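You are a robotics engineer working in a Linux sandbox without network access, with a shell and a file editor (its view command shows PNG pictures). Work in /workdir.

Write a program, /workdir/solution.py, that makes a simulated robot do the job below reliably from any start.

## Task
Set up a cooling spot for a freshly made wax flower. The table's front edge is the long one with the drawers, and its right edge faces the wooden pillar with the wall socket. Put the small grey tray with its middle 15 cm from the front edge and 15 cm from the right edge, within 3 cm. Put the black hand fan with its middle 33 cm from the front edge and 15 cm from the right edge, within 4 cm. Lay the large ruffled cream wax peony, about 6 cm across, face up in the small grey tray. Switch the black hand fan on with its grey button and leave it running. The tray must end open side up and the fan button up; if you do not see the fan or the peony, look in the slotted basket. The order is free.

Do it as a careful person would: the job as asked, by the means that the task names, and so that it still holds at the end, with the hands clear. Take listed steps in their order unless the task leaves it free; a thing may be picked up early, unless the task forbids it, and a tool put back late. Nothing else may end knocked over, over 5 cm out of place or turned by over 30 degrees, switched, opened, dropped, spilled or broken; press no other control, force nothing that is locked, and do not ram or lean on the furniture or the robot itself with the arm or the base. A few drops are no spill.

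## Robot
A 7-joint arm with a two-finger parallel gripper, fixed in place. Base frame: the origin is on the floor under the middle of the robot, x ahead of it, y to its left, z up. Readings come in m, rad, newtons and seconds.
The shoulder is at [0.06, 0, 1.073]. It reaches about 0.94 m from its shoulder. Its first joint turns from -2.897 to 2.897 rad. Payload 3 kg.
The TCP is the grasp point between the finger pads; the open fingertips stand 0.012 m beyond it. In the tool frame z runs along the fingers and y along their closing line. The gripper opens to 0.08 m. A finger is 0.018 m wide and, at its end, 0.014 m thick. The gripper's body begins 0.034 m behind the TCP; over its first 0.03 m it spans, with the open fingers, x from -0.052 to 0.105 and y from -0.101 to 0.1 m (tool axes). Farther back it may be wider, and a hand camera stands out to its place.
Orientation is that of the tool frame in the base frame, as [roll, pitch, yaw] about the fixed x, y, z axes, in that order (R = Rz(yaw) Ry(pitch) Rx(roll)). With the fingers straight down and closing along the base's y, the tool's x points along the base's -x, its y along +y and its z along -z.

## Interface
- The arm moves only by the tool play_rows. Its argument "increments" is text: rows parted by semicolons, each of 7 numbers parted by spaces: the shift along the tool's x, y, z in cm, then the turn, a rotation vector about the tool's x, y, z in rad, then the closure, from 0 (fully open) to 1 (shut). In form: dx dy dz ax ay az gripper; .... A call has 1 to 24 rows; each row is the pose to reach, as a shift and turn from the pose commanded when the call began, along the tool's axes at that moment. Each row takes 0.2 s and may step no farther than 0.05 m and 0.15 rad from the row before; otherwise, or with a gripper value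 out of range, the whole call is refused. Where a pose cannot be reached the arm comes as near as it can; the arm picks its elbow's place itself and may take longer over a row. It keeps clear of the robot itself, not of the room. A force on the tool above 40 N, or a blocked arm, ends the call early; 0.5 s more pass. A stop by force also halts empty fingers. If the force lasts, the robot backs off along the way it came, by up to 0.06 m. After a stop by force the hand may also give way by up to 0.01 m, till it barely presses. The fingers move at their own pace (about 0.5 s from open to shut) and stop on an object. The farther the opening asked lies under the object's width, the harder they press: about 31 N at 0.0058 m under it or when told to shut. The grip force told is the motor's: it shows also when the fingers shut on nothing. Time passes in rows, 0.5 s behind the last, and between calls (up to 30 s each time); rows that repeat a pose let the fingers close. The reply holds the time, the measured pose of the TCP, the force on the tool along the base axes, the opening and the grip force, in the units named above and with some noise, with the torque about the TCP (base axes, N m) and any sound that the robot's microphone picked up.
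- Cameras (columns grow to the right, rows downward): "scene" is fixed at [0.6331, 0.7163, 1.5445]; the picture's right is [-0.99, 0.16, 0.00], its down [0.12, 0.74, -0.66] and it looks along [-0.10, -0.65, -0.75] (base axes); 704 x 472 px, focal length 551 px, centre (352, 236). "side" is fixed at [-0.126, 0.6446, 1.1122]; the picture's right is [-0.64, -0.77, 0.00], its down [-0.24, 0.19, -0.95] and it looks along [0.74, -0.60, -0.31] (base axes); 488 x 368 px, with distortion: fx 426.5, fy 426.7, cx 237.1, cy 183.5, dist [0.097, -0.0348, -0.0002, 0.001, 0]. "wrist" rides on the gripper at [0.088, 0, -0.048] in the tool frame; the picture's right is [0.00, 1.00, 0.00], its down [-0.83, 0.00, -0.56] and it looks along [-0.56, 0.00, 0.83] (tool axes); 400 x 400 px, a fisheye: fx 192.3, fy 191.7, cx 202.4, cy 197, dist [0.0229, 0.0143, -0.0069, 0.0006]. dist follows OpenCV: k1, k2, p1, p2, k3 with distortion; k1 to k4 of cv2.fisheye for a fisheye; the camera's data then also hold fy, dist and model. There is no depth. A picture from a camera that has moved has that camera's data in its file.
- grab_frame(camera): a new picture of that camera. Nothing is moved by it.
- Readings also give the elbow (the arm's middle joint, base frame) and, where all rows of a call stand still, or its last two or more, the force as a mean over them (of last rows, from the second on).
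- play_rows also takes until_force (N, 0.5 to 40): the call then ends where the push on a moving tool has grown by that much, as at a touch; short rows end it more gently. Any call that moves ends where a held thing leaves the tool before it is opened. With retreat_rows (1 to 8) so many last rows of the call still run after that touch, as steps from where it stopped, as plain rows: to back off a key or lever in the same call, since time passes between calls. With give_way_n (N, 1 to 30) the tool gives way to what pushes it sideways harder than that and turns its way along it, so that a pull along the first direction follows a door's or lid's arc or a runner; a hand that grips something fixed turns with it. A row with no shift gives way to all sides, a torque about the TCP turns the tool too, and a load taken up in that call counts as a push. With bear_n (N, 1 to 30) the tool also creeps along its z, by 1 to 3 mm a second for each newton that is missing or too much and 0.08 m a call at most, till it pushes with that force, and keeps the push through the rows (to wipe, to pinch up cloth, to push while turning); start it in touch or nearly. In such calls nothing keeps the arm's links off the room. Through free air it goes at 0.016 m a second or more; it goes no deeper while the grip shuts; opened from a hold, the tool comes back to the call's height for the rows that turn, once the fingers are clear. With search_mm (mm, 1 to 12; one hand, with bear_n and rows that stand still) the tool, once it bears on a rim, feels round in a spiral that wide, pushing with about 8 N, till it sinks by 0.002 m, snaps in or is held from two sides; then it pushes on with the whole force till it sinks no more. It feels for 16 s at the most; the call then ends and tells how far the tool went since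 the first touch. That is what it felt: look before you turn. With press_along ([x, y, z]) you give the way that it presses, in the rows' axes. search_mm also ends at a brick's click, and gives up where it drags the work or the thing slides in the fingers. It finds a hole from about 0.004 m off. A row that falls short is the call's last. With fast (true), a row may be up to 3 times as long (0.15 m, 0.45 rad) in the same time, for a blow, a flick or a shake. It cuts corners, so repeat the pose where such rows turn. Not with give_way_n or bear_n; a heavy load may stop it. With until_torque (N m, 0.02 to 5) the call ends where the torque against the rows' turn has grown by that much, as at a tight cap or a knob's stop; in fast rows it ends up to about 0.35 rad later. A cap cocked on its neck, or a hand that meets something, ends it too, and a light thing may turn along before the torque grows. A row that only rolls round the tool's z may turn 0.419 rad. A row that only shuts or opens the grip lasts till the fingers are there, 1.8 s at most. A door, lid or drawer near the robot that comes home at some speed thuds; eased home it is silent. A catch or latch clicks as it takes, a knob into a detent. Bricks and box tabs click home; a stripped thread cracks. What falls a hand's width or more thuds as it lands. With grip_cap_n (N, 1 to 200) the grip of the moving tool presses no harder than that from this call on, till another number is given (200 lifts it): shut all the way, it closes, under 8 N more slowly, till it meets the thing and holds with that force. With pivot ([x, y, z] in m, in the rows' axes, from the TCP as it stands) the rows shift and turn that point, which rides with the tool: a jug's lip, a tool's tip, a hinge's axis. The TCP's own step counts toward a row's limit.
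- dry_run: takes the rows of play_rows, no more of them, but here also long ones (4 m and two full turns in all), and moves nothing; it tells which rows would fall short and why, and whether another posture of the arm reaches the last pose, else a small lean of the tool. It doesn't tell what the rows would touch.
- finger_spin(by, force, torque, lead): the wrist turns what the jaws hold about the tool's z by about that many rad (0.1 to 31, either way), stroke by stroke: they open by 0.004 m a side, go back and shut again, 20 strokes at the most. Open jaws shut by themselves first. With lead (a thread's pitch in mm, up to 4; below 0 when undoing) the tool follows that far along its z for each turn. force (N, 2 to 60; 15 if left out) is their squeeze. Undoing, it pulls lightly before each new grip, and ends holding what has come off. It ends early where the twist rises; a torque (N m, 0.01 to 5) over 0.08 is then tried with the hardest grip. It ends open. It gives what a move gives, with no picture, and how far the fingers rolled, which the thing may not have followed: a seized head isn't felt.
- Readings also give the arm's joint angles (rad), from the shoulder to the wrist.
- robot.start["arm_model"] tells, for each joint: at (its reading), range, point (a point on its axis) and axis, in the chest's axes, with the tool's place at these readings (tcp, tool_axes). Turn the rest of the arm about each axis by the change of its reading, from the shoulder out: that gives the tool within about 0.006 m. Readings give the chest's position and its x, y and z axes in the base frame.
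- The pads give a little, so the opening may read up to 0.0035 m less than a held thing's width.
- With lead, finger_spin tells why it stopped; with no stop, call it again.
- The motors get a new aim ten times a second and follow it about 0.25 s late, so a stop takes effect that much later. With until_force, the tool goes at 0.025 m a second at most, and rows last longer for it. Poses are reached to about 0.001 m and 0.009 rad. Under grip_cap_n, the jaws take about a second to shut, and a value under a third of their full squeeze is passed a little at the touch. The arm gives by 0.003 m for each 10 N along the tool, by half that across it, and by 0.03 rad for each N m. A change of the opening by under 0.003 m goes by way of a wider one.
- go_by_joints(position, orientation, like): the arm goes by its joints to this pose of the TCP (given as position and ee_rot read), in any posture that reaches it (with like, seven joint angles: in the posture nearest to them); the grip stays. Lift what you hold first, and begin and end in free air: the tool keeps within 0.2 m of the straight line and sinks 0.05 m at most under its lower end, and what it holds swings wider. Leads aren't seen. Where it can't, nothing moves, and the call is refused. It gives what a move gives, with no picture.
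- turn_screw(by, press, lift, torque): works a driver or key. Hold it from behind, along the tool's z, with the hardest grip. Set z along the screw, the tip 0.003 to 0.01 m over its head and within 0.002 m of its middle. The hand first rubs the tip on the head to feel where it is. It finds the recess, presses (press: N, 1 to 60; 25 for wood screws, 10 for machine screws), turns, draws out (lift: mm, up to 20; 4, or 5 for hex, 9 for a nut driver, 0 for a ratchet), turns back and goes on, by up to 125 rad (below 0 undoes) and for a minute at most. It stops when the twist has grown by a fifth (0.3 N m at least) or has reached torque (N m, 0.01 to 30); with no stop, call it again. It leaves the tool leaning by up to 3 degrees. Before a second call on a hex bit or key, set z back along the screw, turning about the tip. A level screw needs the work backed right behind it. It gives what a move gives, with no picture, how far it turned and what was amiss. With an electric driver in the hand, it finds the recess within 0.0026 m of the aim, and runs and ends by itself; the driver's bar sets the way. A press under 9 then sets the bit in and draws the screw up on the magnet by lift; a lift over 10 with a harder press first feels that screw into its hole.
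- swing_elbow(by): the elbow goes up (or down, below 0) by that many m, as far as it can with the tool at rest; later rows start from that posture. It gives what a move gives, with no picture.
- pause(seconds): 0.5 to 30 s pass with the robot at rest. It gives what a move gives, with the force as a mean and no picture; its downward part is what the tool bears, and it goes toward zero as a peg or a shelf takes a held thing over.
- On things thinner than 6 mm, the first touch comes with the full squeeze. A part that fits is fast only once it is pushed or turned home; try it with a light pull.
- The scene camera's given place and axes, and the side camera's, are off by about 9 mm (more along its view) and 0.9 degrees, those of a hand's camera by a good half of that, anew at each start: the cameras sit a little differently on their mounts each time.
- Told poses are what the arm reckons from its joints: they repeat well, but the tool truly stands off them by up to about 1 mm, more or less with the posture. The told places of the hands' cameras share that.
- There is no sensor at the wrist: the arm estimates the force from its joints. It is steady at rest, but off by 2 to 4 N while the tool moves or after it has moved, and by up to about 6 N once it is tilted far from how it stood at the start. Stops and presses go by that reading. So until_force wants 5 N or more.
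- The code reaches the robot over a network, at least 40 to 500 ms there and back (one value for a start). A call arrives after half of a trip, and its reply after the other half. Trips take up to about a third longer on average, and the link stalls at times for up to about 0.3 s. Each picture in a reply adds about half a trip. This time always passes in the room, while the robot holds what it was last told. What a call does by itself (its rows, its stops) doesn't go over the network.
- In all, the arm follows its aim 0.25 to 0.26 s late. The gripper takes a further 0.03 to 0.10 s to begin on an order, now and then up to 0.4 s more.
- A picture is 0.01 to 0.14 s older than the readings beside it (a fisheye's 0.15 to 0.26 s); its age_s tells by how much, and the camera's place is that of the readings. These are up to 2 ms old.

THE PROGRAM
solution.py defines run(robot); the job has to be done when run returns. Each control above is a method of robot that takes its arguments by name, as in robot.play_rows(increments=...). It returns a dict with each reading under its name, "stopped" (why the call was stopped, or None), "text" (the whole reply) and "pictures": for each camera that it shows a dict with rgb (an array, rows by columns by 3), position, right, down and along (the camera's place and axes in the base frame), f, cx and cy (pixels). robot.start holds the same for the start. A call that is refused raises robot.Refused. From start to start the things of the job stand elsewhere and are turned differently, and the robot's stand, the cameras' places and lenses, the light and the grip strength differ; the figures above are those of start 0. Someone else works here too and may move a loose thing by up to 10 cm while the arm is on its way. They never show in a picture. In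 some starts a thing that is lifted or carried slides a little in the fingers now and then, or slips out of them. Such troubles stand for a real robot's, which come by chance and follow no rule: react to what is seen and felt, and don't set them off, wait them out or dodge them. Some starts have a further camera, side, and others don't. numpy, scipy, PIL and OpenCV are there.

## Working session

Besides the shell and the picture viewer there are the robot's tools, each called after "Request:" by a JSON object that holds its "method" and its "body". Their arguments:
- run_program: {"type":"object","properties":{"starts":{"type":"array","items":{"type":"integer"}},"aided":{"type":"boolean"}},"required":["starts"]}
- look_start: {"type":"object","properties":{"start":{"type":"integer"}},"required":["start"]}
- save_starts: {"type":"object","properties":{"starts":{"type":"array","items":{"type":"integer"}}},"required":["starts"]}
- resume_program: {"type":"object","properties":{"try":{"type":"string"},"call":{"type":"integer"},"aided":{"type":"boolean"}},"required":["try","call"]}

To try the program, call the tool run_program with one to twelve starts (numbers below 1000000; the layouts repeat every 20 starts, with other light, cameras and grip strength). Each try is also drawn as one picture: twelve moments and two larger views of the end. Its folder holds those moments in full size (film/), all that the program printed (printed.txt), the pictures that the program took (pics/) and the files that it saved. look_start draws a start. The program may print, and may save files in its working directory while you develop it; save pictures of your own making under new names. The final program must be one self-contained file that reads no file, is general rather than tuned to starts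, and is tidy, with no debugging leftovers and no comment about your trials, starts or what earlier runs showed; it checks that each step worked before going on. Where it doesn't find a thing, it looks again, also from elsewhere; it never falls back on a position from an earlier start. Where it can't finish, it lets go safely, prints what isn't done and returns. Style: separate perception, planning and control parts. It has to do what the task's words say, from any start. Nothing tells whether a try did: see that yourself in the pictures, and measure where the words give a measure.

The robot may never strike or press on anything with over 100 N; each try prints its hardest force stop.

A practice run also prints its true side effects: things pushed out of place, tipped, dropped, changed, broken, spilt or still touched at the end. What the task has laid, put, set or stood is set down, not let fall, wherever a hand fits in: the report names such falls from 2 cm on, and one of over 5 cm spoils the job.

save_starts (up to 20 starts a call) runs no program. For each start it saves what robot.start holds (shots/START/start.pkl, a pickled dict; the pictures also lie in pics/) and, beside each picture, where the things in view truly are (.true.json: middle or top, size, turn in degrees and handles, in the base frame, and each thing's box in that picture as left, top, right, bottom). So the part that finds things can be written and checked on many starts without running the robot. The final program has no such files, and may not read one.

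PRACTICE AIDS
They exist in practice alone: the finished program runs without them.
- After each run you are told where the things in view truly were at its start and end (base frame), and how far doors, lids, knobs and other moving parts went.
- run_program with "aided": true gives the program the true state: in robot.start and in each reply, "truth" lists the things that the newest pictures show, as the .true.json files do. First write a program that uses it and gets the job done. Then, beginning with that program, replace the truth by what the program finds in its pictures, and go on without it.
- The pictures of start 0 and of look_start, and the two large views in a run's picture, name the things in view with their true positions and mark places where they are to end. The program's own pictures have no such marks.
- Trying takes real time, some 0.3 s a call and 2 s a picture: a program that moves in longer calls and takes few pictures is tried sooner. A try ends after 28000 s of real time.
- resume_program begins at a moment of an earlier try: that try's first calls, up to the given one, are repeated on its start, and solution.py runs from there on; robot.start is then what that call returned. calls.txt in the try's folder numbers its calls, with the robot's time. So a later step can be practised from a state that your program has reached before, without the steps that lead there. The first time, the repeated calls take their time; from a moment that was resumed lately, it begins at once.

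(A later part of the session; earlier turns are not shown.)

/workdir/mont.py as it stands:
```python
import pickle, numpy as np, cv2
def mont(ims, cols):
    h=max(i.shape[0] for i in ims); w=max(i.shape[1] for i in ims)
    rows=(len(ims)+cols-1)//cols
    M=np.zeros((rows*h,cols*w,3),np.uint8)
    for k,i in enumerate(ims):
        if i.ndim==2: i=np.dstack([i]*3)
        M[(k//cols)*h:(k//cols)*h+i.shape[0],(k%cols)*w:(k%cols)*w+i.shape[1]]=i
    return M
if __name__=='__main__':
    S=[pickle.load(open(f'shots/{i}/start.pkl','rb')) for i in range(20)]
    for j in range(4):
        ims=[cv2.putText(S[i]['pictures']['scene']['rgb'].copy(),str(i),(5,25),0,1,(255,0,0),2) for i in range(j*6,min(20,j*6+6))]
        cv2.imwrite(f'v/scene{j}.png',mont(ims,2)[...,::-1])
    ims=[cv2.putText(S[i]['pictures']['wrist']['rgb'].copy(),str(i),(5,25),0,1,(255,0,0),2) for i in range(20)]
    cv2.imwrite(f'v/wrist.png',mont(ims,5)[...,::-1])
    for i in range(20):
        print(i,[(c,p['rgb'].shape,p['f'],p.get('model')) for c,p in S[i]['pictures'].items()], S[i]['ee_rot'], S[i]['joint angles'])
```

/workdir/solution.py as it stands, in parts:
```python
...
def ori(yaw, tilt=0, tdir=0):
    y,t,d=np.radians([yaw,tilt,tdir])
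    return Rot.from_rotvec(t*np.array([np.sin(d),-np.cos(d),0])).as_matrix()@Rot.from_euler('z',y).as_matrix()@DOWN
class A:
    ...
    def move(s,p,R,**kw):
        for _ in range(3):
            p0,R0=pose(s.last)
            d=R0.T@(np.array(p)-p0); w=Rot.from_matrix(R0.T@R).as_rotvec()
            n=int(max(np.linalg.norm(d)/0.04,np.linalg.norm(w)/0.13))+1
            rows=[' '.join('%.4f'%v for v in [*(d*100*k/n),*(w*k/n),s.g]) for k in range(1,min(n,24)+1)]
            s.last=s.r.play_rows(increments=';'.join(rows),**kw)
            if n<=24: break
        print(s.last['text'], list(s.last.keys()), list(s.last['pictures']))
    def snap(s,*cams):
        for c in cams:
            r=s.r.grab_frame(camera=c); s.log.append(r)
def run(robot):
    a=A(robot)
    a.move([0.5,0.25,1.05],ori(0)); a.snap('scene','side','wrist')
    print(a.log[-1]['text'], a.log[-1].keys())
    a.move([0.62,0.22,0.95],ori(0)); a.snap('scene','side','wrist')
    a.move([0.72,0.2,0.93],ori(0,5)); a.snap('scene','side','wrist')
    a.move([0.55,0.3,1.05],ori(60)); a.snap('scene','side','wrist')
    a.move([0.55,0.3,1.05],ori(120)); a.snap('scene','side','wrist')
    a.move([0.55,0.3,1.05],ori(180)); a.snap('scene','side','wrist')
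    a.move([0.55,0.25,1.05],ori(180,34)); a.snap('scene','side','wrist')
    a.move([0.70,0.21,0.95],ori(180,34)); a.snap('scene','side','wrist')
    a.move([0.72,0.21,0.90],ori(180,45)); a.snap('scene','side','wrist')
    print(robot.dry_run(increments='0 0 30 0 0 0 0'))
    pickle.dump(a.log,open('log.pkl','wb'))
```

Request:
{"method": "run_program", "body": {"starts": [0], "aided": true}}

```text
start 0: the program ran to its end; ended at 22 s after 37 calls; force stops 0; side effects: none; picture: runs/002_start0/film.png
truly, at the start (base frame, m): small weighing tray middle [0.515, 0.376, 0.766], turned -109.0 degrees; white desk top top [0.49, 0.25, 0.76], turned -90.0 degrees; black hand fan middle [0.801, 0.242, 0.831], turned -103.0 degrees; large wax peony middle [0.799, 0.129, 0.826], turned -70.0 degrees; small weighing tray top [0.515, 0.376, 0.763], turned -109.0 degrees; black hand fan button middle [0.802, 0.247, 0.829], slid to -0.0 (shut 0.0, open 0.002)
truly, at the end (base frame, m): small weighing tray middle [0.515, 0.376, 0.766], turned -109.0 degrees; white desk top top [0.49, 0.25, 0.76], turned -90.0 degrees; black hand fan middle [0.801, 0.242, 0.831], turned -103.0 degrees; large wax peony middle [0.799, 0.129, 0.826], turned -70.0 degrees; small weighing tray top [0.515, 0.376, 0.763], turned -109.0 degrees; black hand fan button middle [0.802, 0.247, 0.829], slid to -0.0 (shut 0.0, open 0.002); blue hand fan button middle [0.762, 0.237, 0.808], slid to -0.0 (shut 0.0, open 0.002); blue hand fan middle [0.761, 0.246, 0.792], turned -87.0 degrees; blue hand fan rotor middle [0.759, 0.285, 0.803], turned to 0.0 degrees (shut 0.0, open 360.0); small five-petal silicone mould middle [0.76, 0.142, 0.798], turned -90.0 degrees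; slotted basket middle [0.781, 0.212, 0.795], turned -90.0 degrees; black hand fan rotor middle [0.812, 0.291, 0.844], turned to 0.0 degrees (shut 0.0, open 360.0); stick box middle [0.76, 0.173, 0.775], turned -90.0 degrees; wick box middle [0.812, 0.239, 0.786], turned -90.0 degrees; wick tab box middle [0.812, 0.129, 0.788], turned -90.0 degrees; wax dye stick middle [0.793, 0.391, 0.77], turned -82.0 degrees
truly, parts that move: black hand fan button slides from 0 (shut) to 2 (open) mm: -0 at the start, -0 to -0 on the way, -0 at the end; tare button slides from 0 (shut) to 2 (open) mm: -0 at the start, -0 to -0 on the way, -0 at the end; scale power button slides from 0 (shut) to 2 (open) mm: -0 at the start, -0 to -0 on the way, -0 at the end; blue hand fan button slides from 0 (shut) to 2 (open) mm: -0 at the start, -0 to -0 on the way, -0 at the end; blue hand fan rotor turns from 0 (shut) to 360 (open) degrees: 0 at the start, 0 to 0 on the way, 0 at the end; black hand fan rotor turns from 0 (shut) to 360 (open) degrees: 0 at the start, 0 to 0 on the way, 0 at the end
by 0.039 m and 0.0 rad; no clear posture reaches the last pose from here)', 'truth': [{'name': 'small weighing tray', 'centre': [0.515, 0.376, 0.766], 'size': [0.066, 0.098, 0.012], 'yaw': -109.0, 'tilt': 0, 'foot_top_z': [0.76, 0.771]}, {'name': 'white desk top', 'top': [0.49, 0.25, 0.76], 'size': [0.34, 0.38], 'yaw': -90.0}, {'name': 'black hand fan', 'centre': [0.801, 0.242, 0.831], 'size': [0.156, 0.055, 0.047], 'yaw': -103.0, 'tilt': 0, 'foot_top_z': [0.808, 0.855]}, {'name': 'large wax peony', 'centre': [0.799, 0.129, 0.826], 'size': [0.049, 0.049, 0.028], 'yaw': -70.0, 'tilt': 0, 'foot_top_z': [0.811, 0.84]}, {'name': 'small weighing tray', 'top': [0.515, 0.376, 0.763], 'size': [0.056,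 0.088], 'yaw': -109.0}, {'name': 'black hand fan button', 'centre': [0.802, 0.247, 0.829], 'handles': [[0.802, 0.247, 0.83]], 'moves': 'slides', 'axis': [0.0, 0.0, -1.0], 'now': -0.0, 'shut_open': [0.0, 0.002]}, {'name': 'blue hand fan button', 'centre': [0.762, 0.237, 0.808], 'handles': [[0.762, 0.237, 0.81]], 'moves': 'slides', 'axis': [0.0, 0.0, -1.0], 'now': -0.0, 'shut_open': [0.0, 0.002]}, {'name': 'blue hand fan', 'centre': [0.761, 0.246, 0.792], 'size': [0.138, 0.059, 0.056], 'yaw': -87.0, 'tilt': 0, 'foot_top_z': [0.764, 0.82]}, {'name': 'blue hand fan rotor', 'centre': [0.759, 0.285, 0.803], 'moves': 'turns', 'axis': [0.0, 0.0, 1.0], 'pivot': [0.759, 0.285, 0.803], 'now': 0.0, 'shut_open': [0.0, 360.0]}, {'name': 'small five-petal silicone mould', 'centre': [0.76, 0.142, 0.798], 'size': [0.056, 0.056, 0.023], 'yaw': -90.0, 'tilt': 0, 'foot_top_z': [0.786, 0.809]}, {'name': 'slotted basket', 'centre': [0.781, 0.212, 0.795], 'size': [0.246, 0.134, 0.07], 'yaw': -90.0, 'tilt': 0, 'foot_top_z': [0.76, 0.83]}, {'name': 'black hand fan rotor', 'centre': [0.812, 0.291, 0.844], 'moves': 'turns', 'axis': [0.0, 0.0, 1.0], 'pivot': [0.812, 0.291, 0.844], 'now': 0.0, 'shut_open': [0.0, 360.0]}, {'name': 'stick box', 'centre': [0.76, 0.173, 0.775], 'size': [0.142, 0.058, 0.022], 'yaw': -90.0, 'tilt': 0, 'foot_top_z': [0.764, 0.786]}, {'name': 'wick box', 'centre': [0.812, 0.239, 0.786], 'size': [0.165, 0.04, 0.044], 'yaw': -90.0, 'tilt': 0, 'foot_top_z': [0.764, 0.808]}, {'name': 'wick tab box', 'centre': [0.812, 0.129, 0.788], 'size': [0.05, 0.04, 0.048], 'yaw': -90.0, 'tilt': 0, 'foot_top_z': [0.764, 0.811]}, {'name': 'wax dye stick', 'centre': [0.793, 0.391, 0.77], 'size': [0.066, 0.019, 0.013], 'yaw': -82.0, 'tilt': 0, 'foot_top_z': [0.764, 0.777]}], 'pictures': {}}
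```

```bash
cd /workdir; ls runs runs/002_start0 runs/002_start0/pics | head -90; head -c 2500 runs/002_start0/printed.txt; grep -n "^position\|^ee_rot\|joint ang\|^force" runs/002_start0/printed.txt | cut -c1-150; tail -1 runs/002_start0/printed.txt | cut -c1-400; head -5 runs/002_start0/calls.txt | cut -c1-200
```

```text
runs:
002_start0

runs/002_start0:
calls.txt
film
film.png
log.pkl
pics
printed.txt
solution.py

runs/002_start0/pics:
000_scene.json
000_scene.png
000_side.json
000_side.png
000_wrist.json
000_wrist.png
002_scene.json
002_scene.png
003_side.json
003_side.png
004_wrist.json
004_wrist.png
006_scene.json
006_scene.png
007_side.json
007_side.png
008_wrist.json
008_wrist.png
010_scene.json
010_scene.png
011_side.json
011_side.png
012_wrist.json
012_wrist.png
014_scene.json
014_scene.png
015_side.json
015_side.png
016_wrist.json
016_wrist.png
018_scene.json
018_scene.png
019_side.json
019_side.png
020_wrist.json
020_wrist.png
022_scene.json
022_scene.png
023_side.json
023_side.png
024_wrist.json
024_wrist.png
026_scene.json
026_scene.png
027_side.json
027_side.png
028_wrist.json
028_wrist.png
030_scene.json
030_scene.png
031_side.json
031_side.png
032_wrist.json
032_wrist.png
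034_scene.json
034_scene.png
035_side.json
035_side.png
036_wrist.json
036_wrist.png
time_s: 2.7
position: [0.4997, 0.2505, 1.0496]
ee_rot: [-3.14, 0.0, -3.141]
force: [-0.1, -0.8, 0.1]
torque: [0.02, 0.06, -0.03]
finger_gap: 0.08
grasp_force: 0.0
joint angles: [0.016, -0.112, 0.49, 2.243, 0.061, 1.0, 0.471]
elbow: [0.0959, 0.04, 1.3951]
joints allow a turn about the tool's z of: [1.571, -4.014]
chest position: [0.0001, -0.0, 1.073]
chest axes: [[1.0, 0.0001, 0.0], [-0.0001, 1.0, 0.0], [0.0, 0.0, 1.0]] ['stopped', 'text', 'time_s', 'position', 'ee_rot', 'force', 'torque', 'finger_gap', 'grasp_force', 'joint angles', 'elbow', "joints allow a turn about the tool's z of", 'chest position', 'chest axes', 'truth', 'pictures'] []
taken dict_keys(['stopped', 'text', 'taken', 'truth', 'pictures'])
time_s: 4.7
position: [0.62, 0.2199, 0.9499]
ee_rot: [3.141, -0.003, -3.141]
force: [0.3, -1.5, 0.5]
torque: [0.19, 0.15, -0.14]
finger_gap: 0.08
grasp_force: 0.1
joint angles: [-0.01, 0.326, 0.407, 1.993, -0.166, 0.859, 0.485]
elbow: [0.233, 0.0312, 1.3481]
joints allow a turn about the tool's z of: [1.745, -4.538]
chest position: [0.0, -0.0, 1.073]
chest axes: [[1.0, 0.0, 0.0001], [0.0, 1.0, 0.0], [-0.0001, 0.0, 1.0]] ['stopped', 'text', 'time_s', 'position', 'ee_rot', 'force', 'torque', 'finger_gap', 'grasp_force', 'joint angles', 'elbow', "joints allow a turn about the tool's z of", 'chest position', 'chest axes', 'truth', 'pictures'] []
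time_s: 6.7
position: [0.7202, 0.1988, 0.9302]
ee_rot: [3.14, 0.089, 3.139]
force: [-0.7, -0.7, 0.9]
torque: [0.07, -0.15, -0.02]
finger_gap: 0.08
grasp_force: 0.0
joint angles: [0.016, 0.56, 0.325, 1.7, -0.262, 0.836, 0.457]
elbow: [0.2939, 0.0299, 1.2991]
joints allow a turn about the tool's z of: [1.745, -4.538]
chest position: [0.0001, -0.0, 1.073]
chest axes: [[1.0, -0.0001, 0.0], [0.0001, 1.0, 0.0], [0.0, 0.0, 1.0]] ['stopped', 'text', 'time_s', 'position', 'ee_rot', 'force', 'torque', 'finger_gap', 'grasp_force', 'joint angles', 'elbow', "joints allow a turn about the tool's z of", 'chest position', 'chest axes', 'truth', 'pictures'] []
time_s: 9.7
position: [0.5497, 0.3006, 1.0496]
ee_rot: [3.141, 0.0, -2.093]
force: [0.1, 0.4, 2.2]
torque: [-0.05, 0.08, -0.08]
finger_gap: 0.08
grasp_force: 0.1
joint angles: [-0.096, 0.126, 0.668, 1.998, -0.089, 1.045, -0.436]
elbow: [0.1679, 0.041, 1.3781]
joints allow a turn about the tool's z of: [2.443, -3.665]
chest position: [0.0001, -0.0, 1.073]
chest axes: [[1.0, 0.0001, 0.0], [-0.0001, 1.0, 0.0], [0.0, 0.0, 1.0]] ['stopped', 'text', 'time_s', 'position', 'ee_rot', 'f2:position: [0.4997, 0.2505, 1.0496]
3:ee_rot: [-3.14, 0.0, -3.141]
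4:force: [-0.1, -0.8, 0.1]
8:joint angles: [0.016, -0.112, 0.49, 2.243, 0.061, 1.0, 0.471]
12:chest axes: [[1.0, 0.0001, 0.0], [-0.0001, 1.0, 0.0], [0.0, 0.0, 1.0]] ['stopped', 'text', 'time_s', 'position', 'ee_rot', 'force', 'torque', 'fing
15:position: [0.62, 0.2199, 0.9499]
16:ee_rot: [3.141, -0.003, -3.141]
17:force: [0.3, -1.5, 0.5]
21:joint angles: [-0.01, 0.326, 0.407, 1.993, -0.166, 0.859, 0.485]
25:chest axes: [[1.0, 0.0, 0.0001], [0.0, 1.0, 0.0], [-0.0001, 0.0, 1.0]] ['stopped', 'text', 'time_s', 'position', 'ee_rot', 'force', 'torque', 'fing
27:position: [0.7202, 0.1988, 0.9302]
28:ee_rot: [3.14, 0.089, 3.139]
29:force: [-0.7, -0.7, 0.9]
33:joint angles: [0.016, 0.56, 0.325, 1.7, -0.262, 0.836, 0.457]
37:chest axes: [[1.0, -0.0001, 0.0], [0.0001, 1.0, 0.0], [0.0, 0.0, 1.0]] ['stopped', 'text', 'time_s', 'position', 'ee_rot', 'force', 'torque', 'fing
39:position: [0.5497, 0.3006, 1.0496]
40:ee_rot: [3.141, 0.0, -2.093]
41:force: [0.1, 0.4, 2.2]
45:joint angles: [-0.096, 0.126, 0.668, 1.998, -0.089, 1.045, -0.436]
49:chest axes: [[1.0, 0.0001, 0.0], [-0.0001, 1.0, 0.0], [0.0, 0.0, 1.0]] ['stopped', 'text', 'time_s', 'position', 'ee_rot', 'force', 'torque', 'fing
51:position: [0.5505, 0.3002, 1.0508]
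52:ee_rot: [3.14, -0.002, -1.047]
53:force: [1.4, -0.4, 0.7]
57:joint angles: [-0.148, 0.133, 0.723, 1.995, -0.101, 1.052, -1.473]
61:chest axes: [[1.0, 0.0, 0.0], [0.0, 1.0, 0.0], [0.0, 0.0, 1.0]] ['stopped', 'text', 'time_s', 'position', 'ee_rot', 'force', 'torque', 'finger_gap'
63:position: [0.5502, 0.2997, 1.05]
64:ee_rot: [3.14, -0.002, -0.002]
65:force: [0.7, -1.5, 1.5]
69:joint angles: [-0.208, 0.138, 0.784, 2.0, -0.115, 1.047, -2.512]
73:chest axes: [[1.0, 0.0, 0.0], [0.0, 1.0, 0.0], [0.0, 0.0, 1.0]] ['stopped', 'text', 'time_s', 'position', 'ee_rot', 'force', 'torque', 'finger_gap'
75:position: [0.5496, 0.2499, 1.0494]
76:ee_rot: [-3.14, -0.595, 0.002]
77:force: [2.6, 2.1, 2.2]
81:joint angles: [-0.393, -0.204, 0.864, 2.47, -0.408, 0.297, -2.278]
85:chest axes: [[1.0, 0.0, 0.0], [0.0, 1.0, 0.0], [0.0, 0.0, 1.0]] ['stopped', 'text', 'time_s', 'position', 'ee_rot', 'force', 'torque', 'finger_gap'
87:position: [0.6997, 0.2096, 0.9502]
88:ee_rot: [-3.14, -0.59, 0.002]
89:force: [1.8, -0.9, 1.4]
93:joint angles: [-0.422, 0.515, 0.757, 1.995, -1.309, 0.447, -1.841]
97:chest axes: [[1.0, 0.0, 0.0001], [0.0, 1.0, -0.0001], [-0.0001, 0.0001, 1.0]] ['stopped', 'text', 'time_s', 'position', 'ee_rot', 'force', 'torque'
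99:position: [0.7209, 0.2102, 0.9006]
100:ee_rot: [-3.135, -0.786, -0.014]
101:force: [2.3, 0.3, 4.5]
105:joint angles: [-0.288, 0.632, 0.611, 1.899, -1.895, 0.426, -1.307]
109:chest axes: [[1.0, 0.0, 0.0001], [0.0, 1.0, 0.0], [-0.0001, 0.0, 1.0]] ['stopped', 'text', 'time_s', 'position', 'ee_rot', 'force', 'torque', 'fin
{'stopped': None, 'text': 'would fall short: row 1 (row 1: joint 2 at its end (1 is at the shoulder); short by 0.039 m and 0.0 rad; no clear posture reaches the last pose from here)', 'would fall short': 'row 1 (row 1: joint 2 at its end (1 is at the shoulder); short by 0.039 m and 0.0 rad; no clear posture reaches the last pose from here)', 'truth': [{'name': 'small weighing tray', 'centre': [0.5
1 2.7 s play_rows
2 2.9 s grab_frame
3 3.0 s grab_frame
4 3.2 s grab_frame
5 4.7 s play_rows
```

View /workdir/runs/002_start0/film.png

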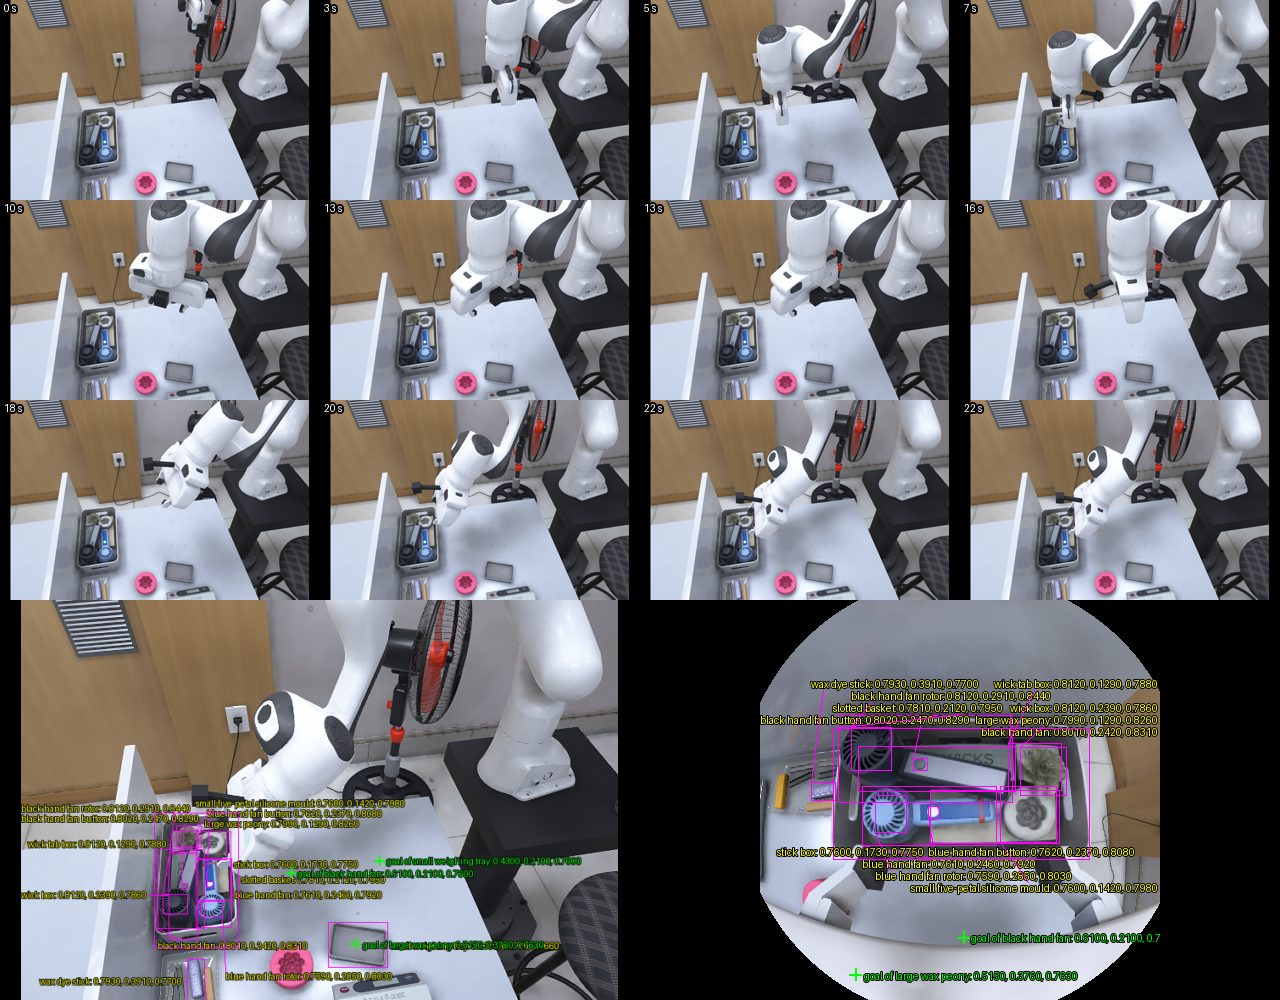

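```bash
cd /workdir; cat > dev/v1.py <<'E'
import sys; sys.path.insert(0,'.')
from mont import *
L=pickle.load(open('runs/002_start0/log.pkl','rb'))
W=[l['pictures']['wrist']['rgb'] for l in L if 'wrist' in l['pictures']]
cv2.imwrite('v/a.png',mont([cv2.resize(W[i],None,fx=2,fy=2,interpolation=cv2.INTER_CUBIC) for i in (1,2,7,8)],2)[...,::-1])
S=[l['pictures']['side']['rgb'] for l in L if 'side' in l['pictures']]
C=[l['pictures']['scene']['rgb'] for l in L if 'scene' in l['pictures']]
ims=[cv2.resize(C[i][20:300,150:450],None,fx=2,fy=2,interpolation=cv2.INTER_CUBIC) for i in (1,2,8)]+[cv2.resize(S[i][0:190,60:260],None,fx=3,fy=3,interpolation=cv2.INTER_CUBIC) for i in (1,2,8)]
cv2.imwrite('v/b.png',mont(ims,3)[...,::-1])
E
python3 dev/v1.py
```

```text
(no output)
```

View /workdir/v/a.png

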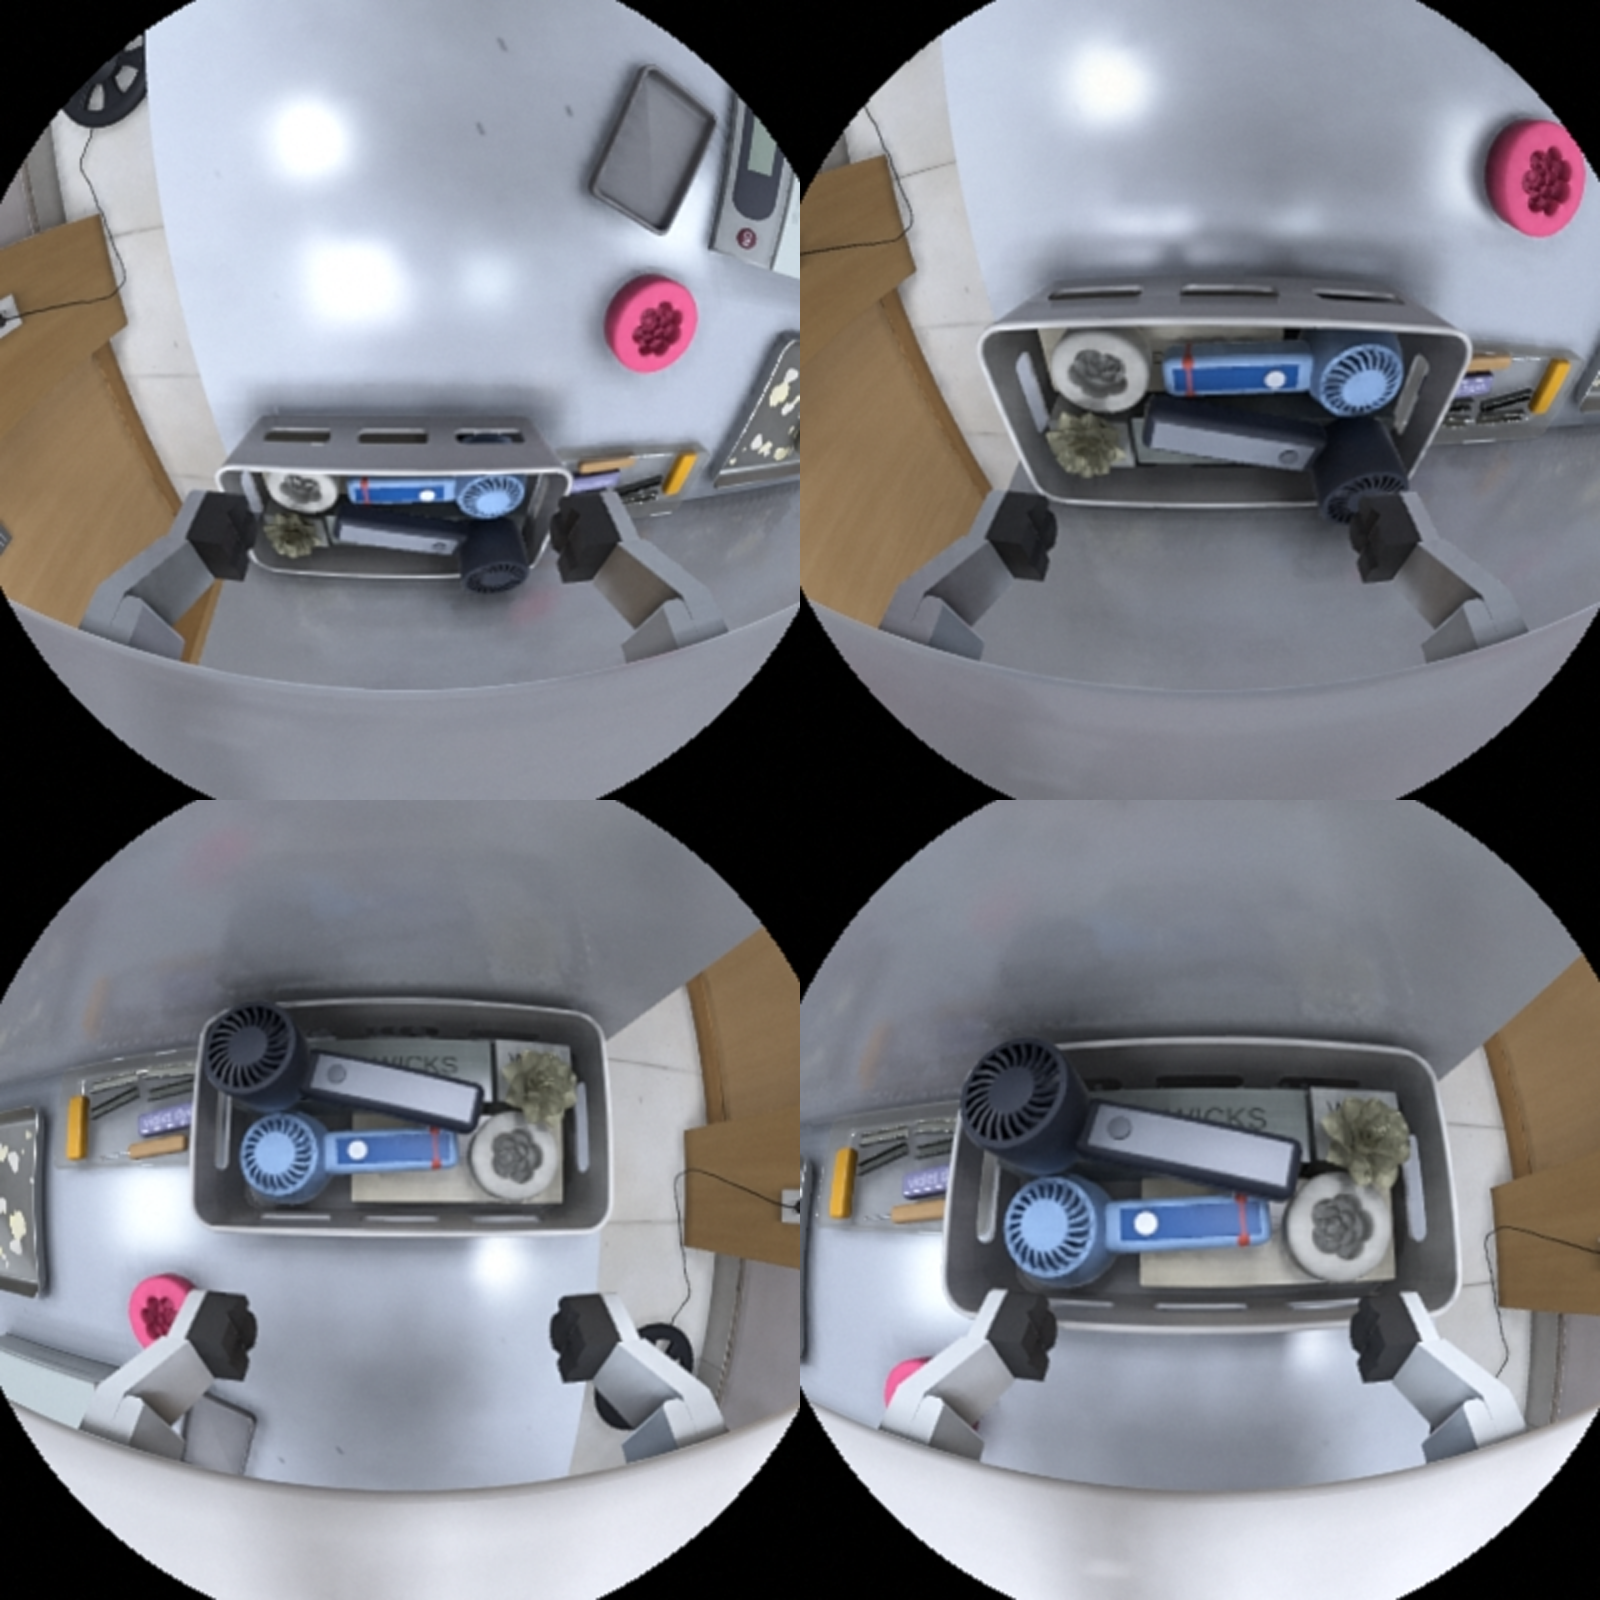

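View /workdir/v/b.png

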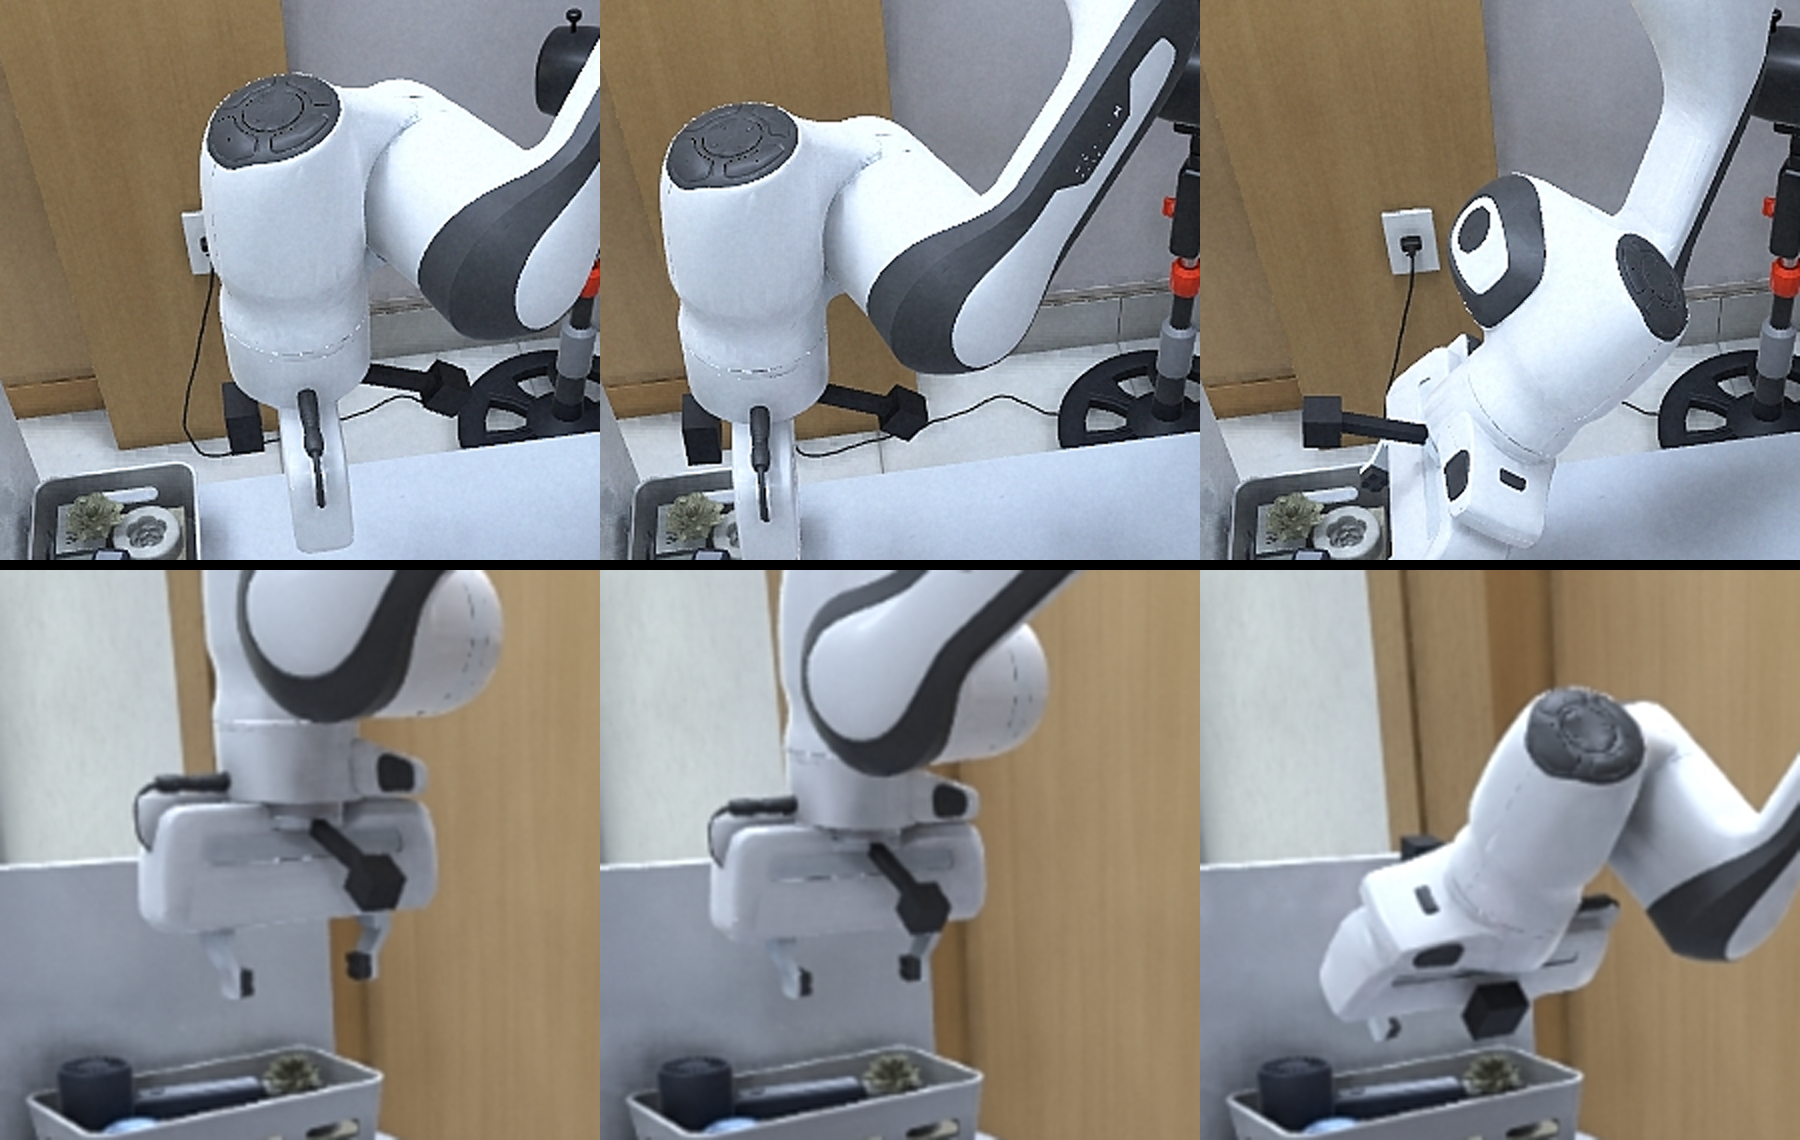

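```bash
cd /workdir; cat > dev/lib.py <<'E'
import sys; sys.path.insert(0,'/workdir')
import pickle, json, numpy as np, cv2
from mont import mont
from scipy.spatial.transform import Rotation as Rot
from scipy.optimize import least_squares
np.set_printoptions(precision=4,suppress=True,linewidth=160)
class Cam:
    def __init__(s,p):
        s.rgb=p['rgb']; s.p=np.array(p['position'],float)
        R=np.array([p['right'],p['down'],p['along']],float).T
        s.R=Rot.from_matrix(R).as_matrix()
        s.f=np.array([p['f'],p.get('fy',p['f'])]); s.c=np.array([p['cx'],p['cy']]); s.model=p.get('model'); s.k=np.array(p.get('dist',[0]*5))
    def adj(s,d):
        import copy
        o=copy.copy(s); o.p=s.p+s.R@d[:3]; o.R=s.R@Rot.from_rotvec(d[3:6]).as_matrix(); return o
    def proj(s,P):
        q=(np.asarray(P)-s.p)@s.R
        if s.model=='fisheye':
            r=np.hypot(q[...,0],q[...,1])+1e-12; t=np.arctan2(r,q[...,2]); k=s.k
            d=t*(1+k[0]*t**2+k[1]*t**4+k[2]*t**6+k[3]*t**8)
            return q[...,:2]*(d/r)[...,None]*s.f+s.c
        x=q[...,:2]/q[...,2:]; r2=(x**2).sum(-1,keepdims=True)
        return x*(1+s.k[0]*r2+s.k[1]*r2**2)*s.f+s.c
    def ray(s,uv):
        x=(np.asarray(uv,float)-s.c)/s.f; d=np.linalg.norm(x,axis=-1,keepdims=True)+1e-12; k=s.k; t=d.copy()
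        if s.model=='fisheye':
            for _ in range(10): t=d/(1+k[0]*t**2+k[1]*t**4+k[2]*t**6+k[3]*t**8)
        else:
            for _ in range(10): t=d/(1+k[0]*t**2+k[1]*t**4)
            t=np.arctan(t)
        return np.concatenate([x/d*np.sin(t),np.cos(t)],-1)@s.R.T
    def onz(s,uv,z):
        r=s.ray(uv); return s.p+r*((z-s.p[2])/r[...,2:])
    def ortho(s,z,x0,x1,y0,y1,res):
        X,Y=np.meshgrid(np.arange(x1,x0,-res),np.arange(y1,y0,-res),indexing='ij')
        uv=s.proj(np.dstack([X,Y,np.full_like(X,z)])).astype(np.float32)
        return cv2.remap(s.rgb,uv[...,0],uv[...,1],cv2.INTER_CUBIC)
def start(i): return pickle.load(open(f'/workdir/shots/{i}/start.pkl','rb'))
def truth(i): return json.load(open(f'/workdir/shots/{i}/pics/000_scene.true.json'))['things']
def table_frame(th):
    t=[x for x in th if x['name']=='white desk top'][0]; a=np.radians(t['yaw']+90)
    R=Rot.from_euler('z',a).as_matrix(); return np.array(t['top'])-R@[0.21,0.19,0],R
def pose(r): return np.array(r['position']), Rot.from_euler('xyz', r['ee_rot']).as_matrix()
def save(n,im): cv2.imwrite('/workdir/v/'+n+'.png',im[...,::-1] if im.ndim==3 else im)
def tri(Ps,Ds):
    A=sum(np.eye(3)-np.outer(d,d) for d in Ds); b=sum((np.eye(3)-np.outer(d,d))@p for p,d in zip(Ps,Ds)); return np.linalg.solve(A,b)
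E
cat > dev/m1.py <<'E'
from lib import *
for i in range(6):
    s=start(i); p,R=pose(s); c=Cam(s['pictures']['wrist']); print(R.T@(c.p-p),(R.T@c.R)[:,2],c.f,c.c,c.k)
# picked px: table corner, partition top (near side), pink mould top centre
px={0:[(481,232),(134,171),(319,428)],1:[(477,273),(235,68),(201,293)],2:[(520,191),(118,67),(283,384)],3:[(484,264),(205,80),(194,312)],4:[(494,233),(133,65),(216,362)],5:[(492,279),(251,88),(209,299)],
6:[(447,168),(59,194),(368,428)],7:[(496,186),(109,142),(340,417)],8:[(448,195),(52,181),(328,436)],10:[(507,232),(131,88),(259,386)],11:[(471,265),(210,128),(247,326)],12:[(505,201),(114,69),(258,378)],13:[(461,337),(313,74),(218,273)],14:[(138,341),(647,385),(471,252)],9:[(179,287),(567,344),(476,229)]}
O=[[],[],[]];D=[[],[],[]]
for i,v in px.items():
    c=Cam(start(i)['pictures']['scene']); o,R=table_frame(truth(i))
    known=np.array([o,o+R@[0.354,0.338,0.022]])
    r=least_squares(lambda d:np.r_[(c.adj(d).proj(known)-np.array(v)[[0,2]]).ravel(),d[:3]/0.006,d[3:]/0.01],np.zeros(6))
    c=c.adj(r.x)
    for k in range(3): O[k].append(R.T@(c.p-o)); D[k].append(R.T@c.ray(v[k]))
for k in range(3): print(tri(O[k],D[k]))
E
cd dev; python3 m1.py
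```

```text
[ 0.0891 -0.0001 -0.0477] [-0.5618 -0.0016  0.8272] [192.3 191.7] [202.4 197. ] [ 0.0229  0.0143 -0.0069  0.0006]
[ 0.0859  0.001  -0.0488] [-0.5621  0.0013  0.8271] [192.3 191.7] [202.4 197. ] [ 0.0229  0.0143 -0.0069  0.0006]
[ 0.0864 -0.0011 -0.0489] [-0.561   0.      0.8278] [192.3 191.7] [202.4 197. ] [ 0.0229  0.0143 -0.0069  0.0006]
[ 0.0858  0.0012 -0.0489] [-0.5627 -0.0006  0.8267] [192.3 191.7] [202.4 197. ] [ 0.0229  0.0143 -0.0069  0.0006]
[ 0.0857  0.0012 -0.049 ] [-0.5612  0.001   0.8277] [192.3 191.7] [202.4 197. ] [ 0.0229  0.0143 -0.0069  0.0006]
[ 0.087   0.0002 -0.049 ] [-0.5639  0.0019  0.8258] [192.3 191.7] [202.4 197. ] [ 0.0229  0.0143 -0.0069  0.0006]
[0.0005 0.0002 0.0004]
[ 0.5725 -0.005   0.2373]
[0.3538 0.3378 0.0216]
```

```bash
cd /workdir; python3 - <<'E'
s=open('solution.py').read()
s=s[:s.index('def run')].replace("print(s.last['text'], list(s.last.keys()), list(s.last['pictures']))","print(s.last['stopped'],*[s.last[k] for k in ('position','force','finger_gap','grasp_force','joint angles')])")
open('dev/base.py','w').write(s)
s+='''def run(robot):
    a=A(robot)
    a.move([0.4,0.3,1.06],ori(20))
    a.move([0.1,0.459,1.06],ori(50.6)); a.snap('side','wrist')
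    a.move([0.1,0.459,1.06],ori(140.6)); a.snap('side','wrist')
    a.g=1; a.move([0.1,0.459,1.06],ori(140.6)); a.snap('side','wrist')
    a.move([0.1,0.459,1.06],ori(230.6)); a.snap('side','wrist')
    pickle.dump(a.log,open('log.pkl','wb'))
'''
open('solution.py','w').write(s)
E
```

```text
(no output)
```

Request:
{"method": "run_program", "body": {"starts": [0], "aided": true}}

```text
start 0: the program ran to its end; ended at 16 s after 13 calls; force stops 0; side effects: none; picture: runs/003_start0/film.png
truly, at the start (base frame, m): small weighing tray middle [0.515, 0.376, 0.766], turned -109.0 degrees; white desk top top [0.49, 0.25, 0.76], turned -90.0 degrees; black hand fan middle [0.801, 0.242, 0.831], turned -103.0 degrees; large wax peony middle [0.799, 0.129, 0.826], turned -70.0 degrees; small weighing tray top [0.515, 0.376, 0.763], turned -109.0 degrees; black hand fan button middle [0.802, 0.247, 0.829], slid to -0.0 (shut 0.0, open 0.002)
truly, at the end (base frame, m): small weighing tray middle [0.515, 0.376, 0.766], turned -109.0 degrees; white desk top top [0.49, 0.25, 0.76], turned -90.0 degrees; black hand fan middle [0.801, 0.242, 0.831], turned -103.0 degrees; large wax peony middle [0.799, 0.129, 0.826], turned -70.0 degrees; small weighing tray top [0.515, 0.376, 0.763], turned -109.0 degrees; black hand fan button middle [0.802, 0.247, 0.829], slid to -0.0 (shut 0.0, open 0.002); tare button middle [0.45, 0.454, 0.783], slid to -0.0 (shut 0.0, open 0.002)
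truly, parts that move: black hand fan button slides from 0 (shut) to 2 (open) mm: -0 at the start, -0 to -0 on the way, -0 at the end; tare button slides from 0 (shut) to 2 (open) mm: -0 at the start, -0 to -0 on the way, -0 at the end; scale power button slides from 0 (shut) to 2 (open) mm: -0 at the start, -0 to -0 on the way, -0 at the end; blue hand fan rotor turns from 0 (shut) to 360 (open) degrees: 0 at the start, 0 to 0 on the way, 0 at the end; lockable drawer slides from 0 (shut) to 330 (open) mm: 0 at the start, 0 to 0 on the way, 0 at the end; blue hand fan button slides from 0 (shut) to 2 (open) mm: -0 at the start, -0 to -0 on the way, -0 at the end; drawer lock turns from 0 (shut) to 90 (open) degrees: -0 at the start, -0 to -0 on the way, -0 at the end
None [0.3994, 0.3003, 1.0597] [0.2, -1.3, -0.4] 0.08 0.1 [0.155, -0.314, 0.539, 2.393, 0.188, 1.03, 0.232]
None [0.1012, 0.457, 1.0599] [-0.5, 0.1, 0.3] 0.08 0.0 [0.524, -0.408, 0.897, 2.363, 0.358, 1.073, 0.316]
None [0.0986, 0.4592, 1.06] [-0.3, 0.1, 1.1] 0.08 0.1 [0.803, -0.309, 0.649, 2.365, 0.215, 1.038, -1.138]
None [0.1005, 0.4597, 1.06] [0.0, 0.0, 0.9] 0.0 23.7 [0.803, -0.311, 0.646, 2.37, 0.216, 1.028, -1.143]
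None [0.1001, 0.4584, 1.06] [1.9, -1.0, 1.6] 0.0 23.6 [1.028, -0.276, 0.435, 2.375, 0.14, 1.019, -2.651]
```

```bash
cd /workdir/dev; cat > m2.py <<'E'
from lib import *
from base import ori
L=pickle.load(open('../runs/003_start0/log.pkl','rb'))
S=[Cam(l['pictures']['side']) for l in L if 'side' in l['pictures']]
P=[[0.1012, 0.457, 1.0599],[0.0986, 0.4592, 1.06],[0.1005, 0.4597, 1.06],[0.1001, 0.4584, 1.06]]
ims=[]
for c,p,y,ax in zip(S,P,(50.6,140.6,140.6,230.6),(0,1,1,0)):
    R=ori(y); res=1/3000
    Z,X=np.meshgrid(np.arange(-0.15,0.03,res),np.arange(-0.12,0.12,res),indexing='ij')
    Q=np.array(p)+X[...,None]*R[:,ax]+Z[...,None]*R[:,2]
    uv=c.proj(Q).astype(np.float32); im=cv2.remap(c.rgb,uv[...,0],uv[...,1],cv2.INTER_CUBIC)
    g=im.copy()
    for k in range(0,im.shape[1],30): g[:,k]=(255,0,0) if k==360 else (0,255,0)
    for k in range(0,im.shape[0],30): g[k]=(255,0,0) if k==450 else (0,255,0)
    ims.append(cv2.addWeighted(im,.65,g,.35,0))
save('a',mont(ims,2))
E
python3 m2.py
```

```text
(no output)
```

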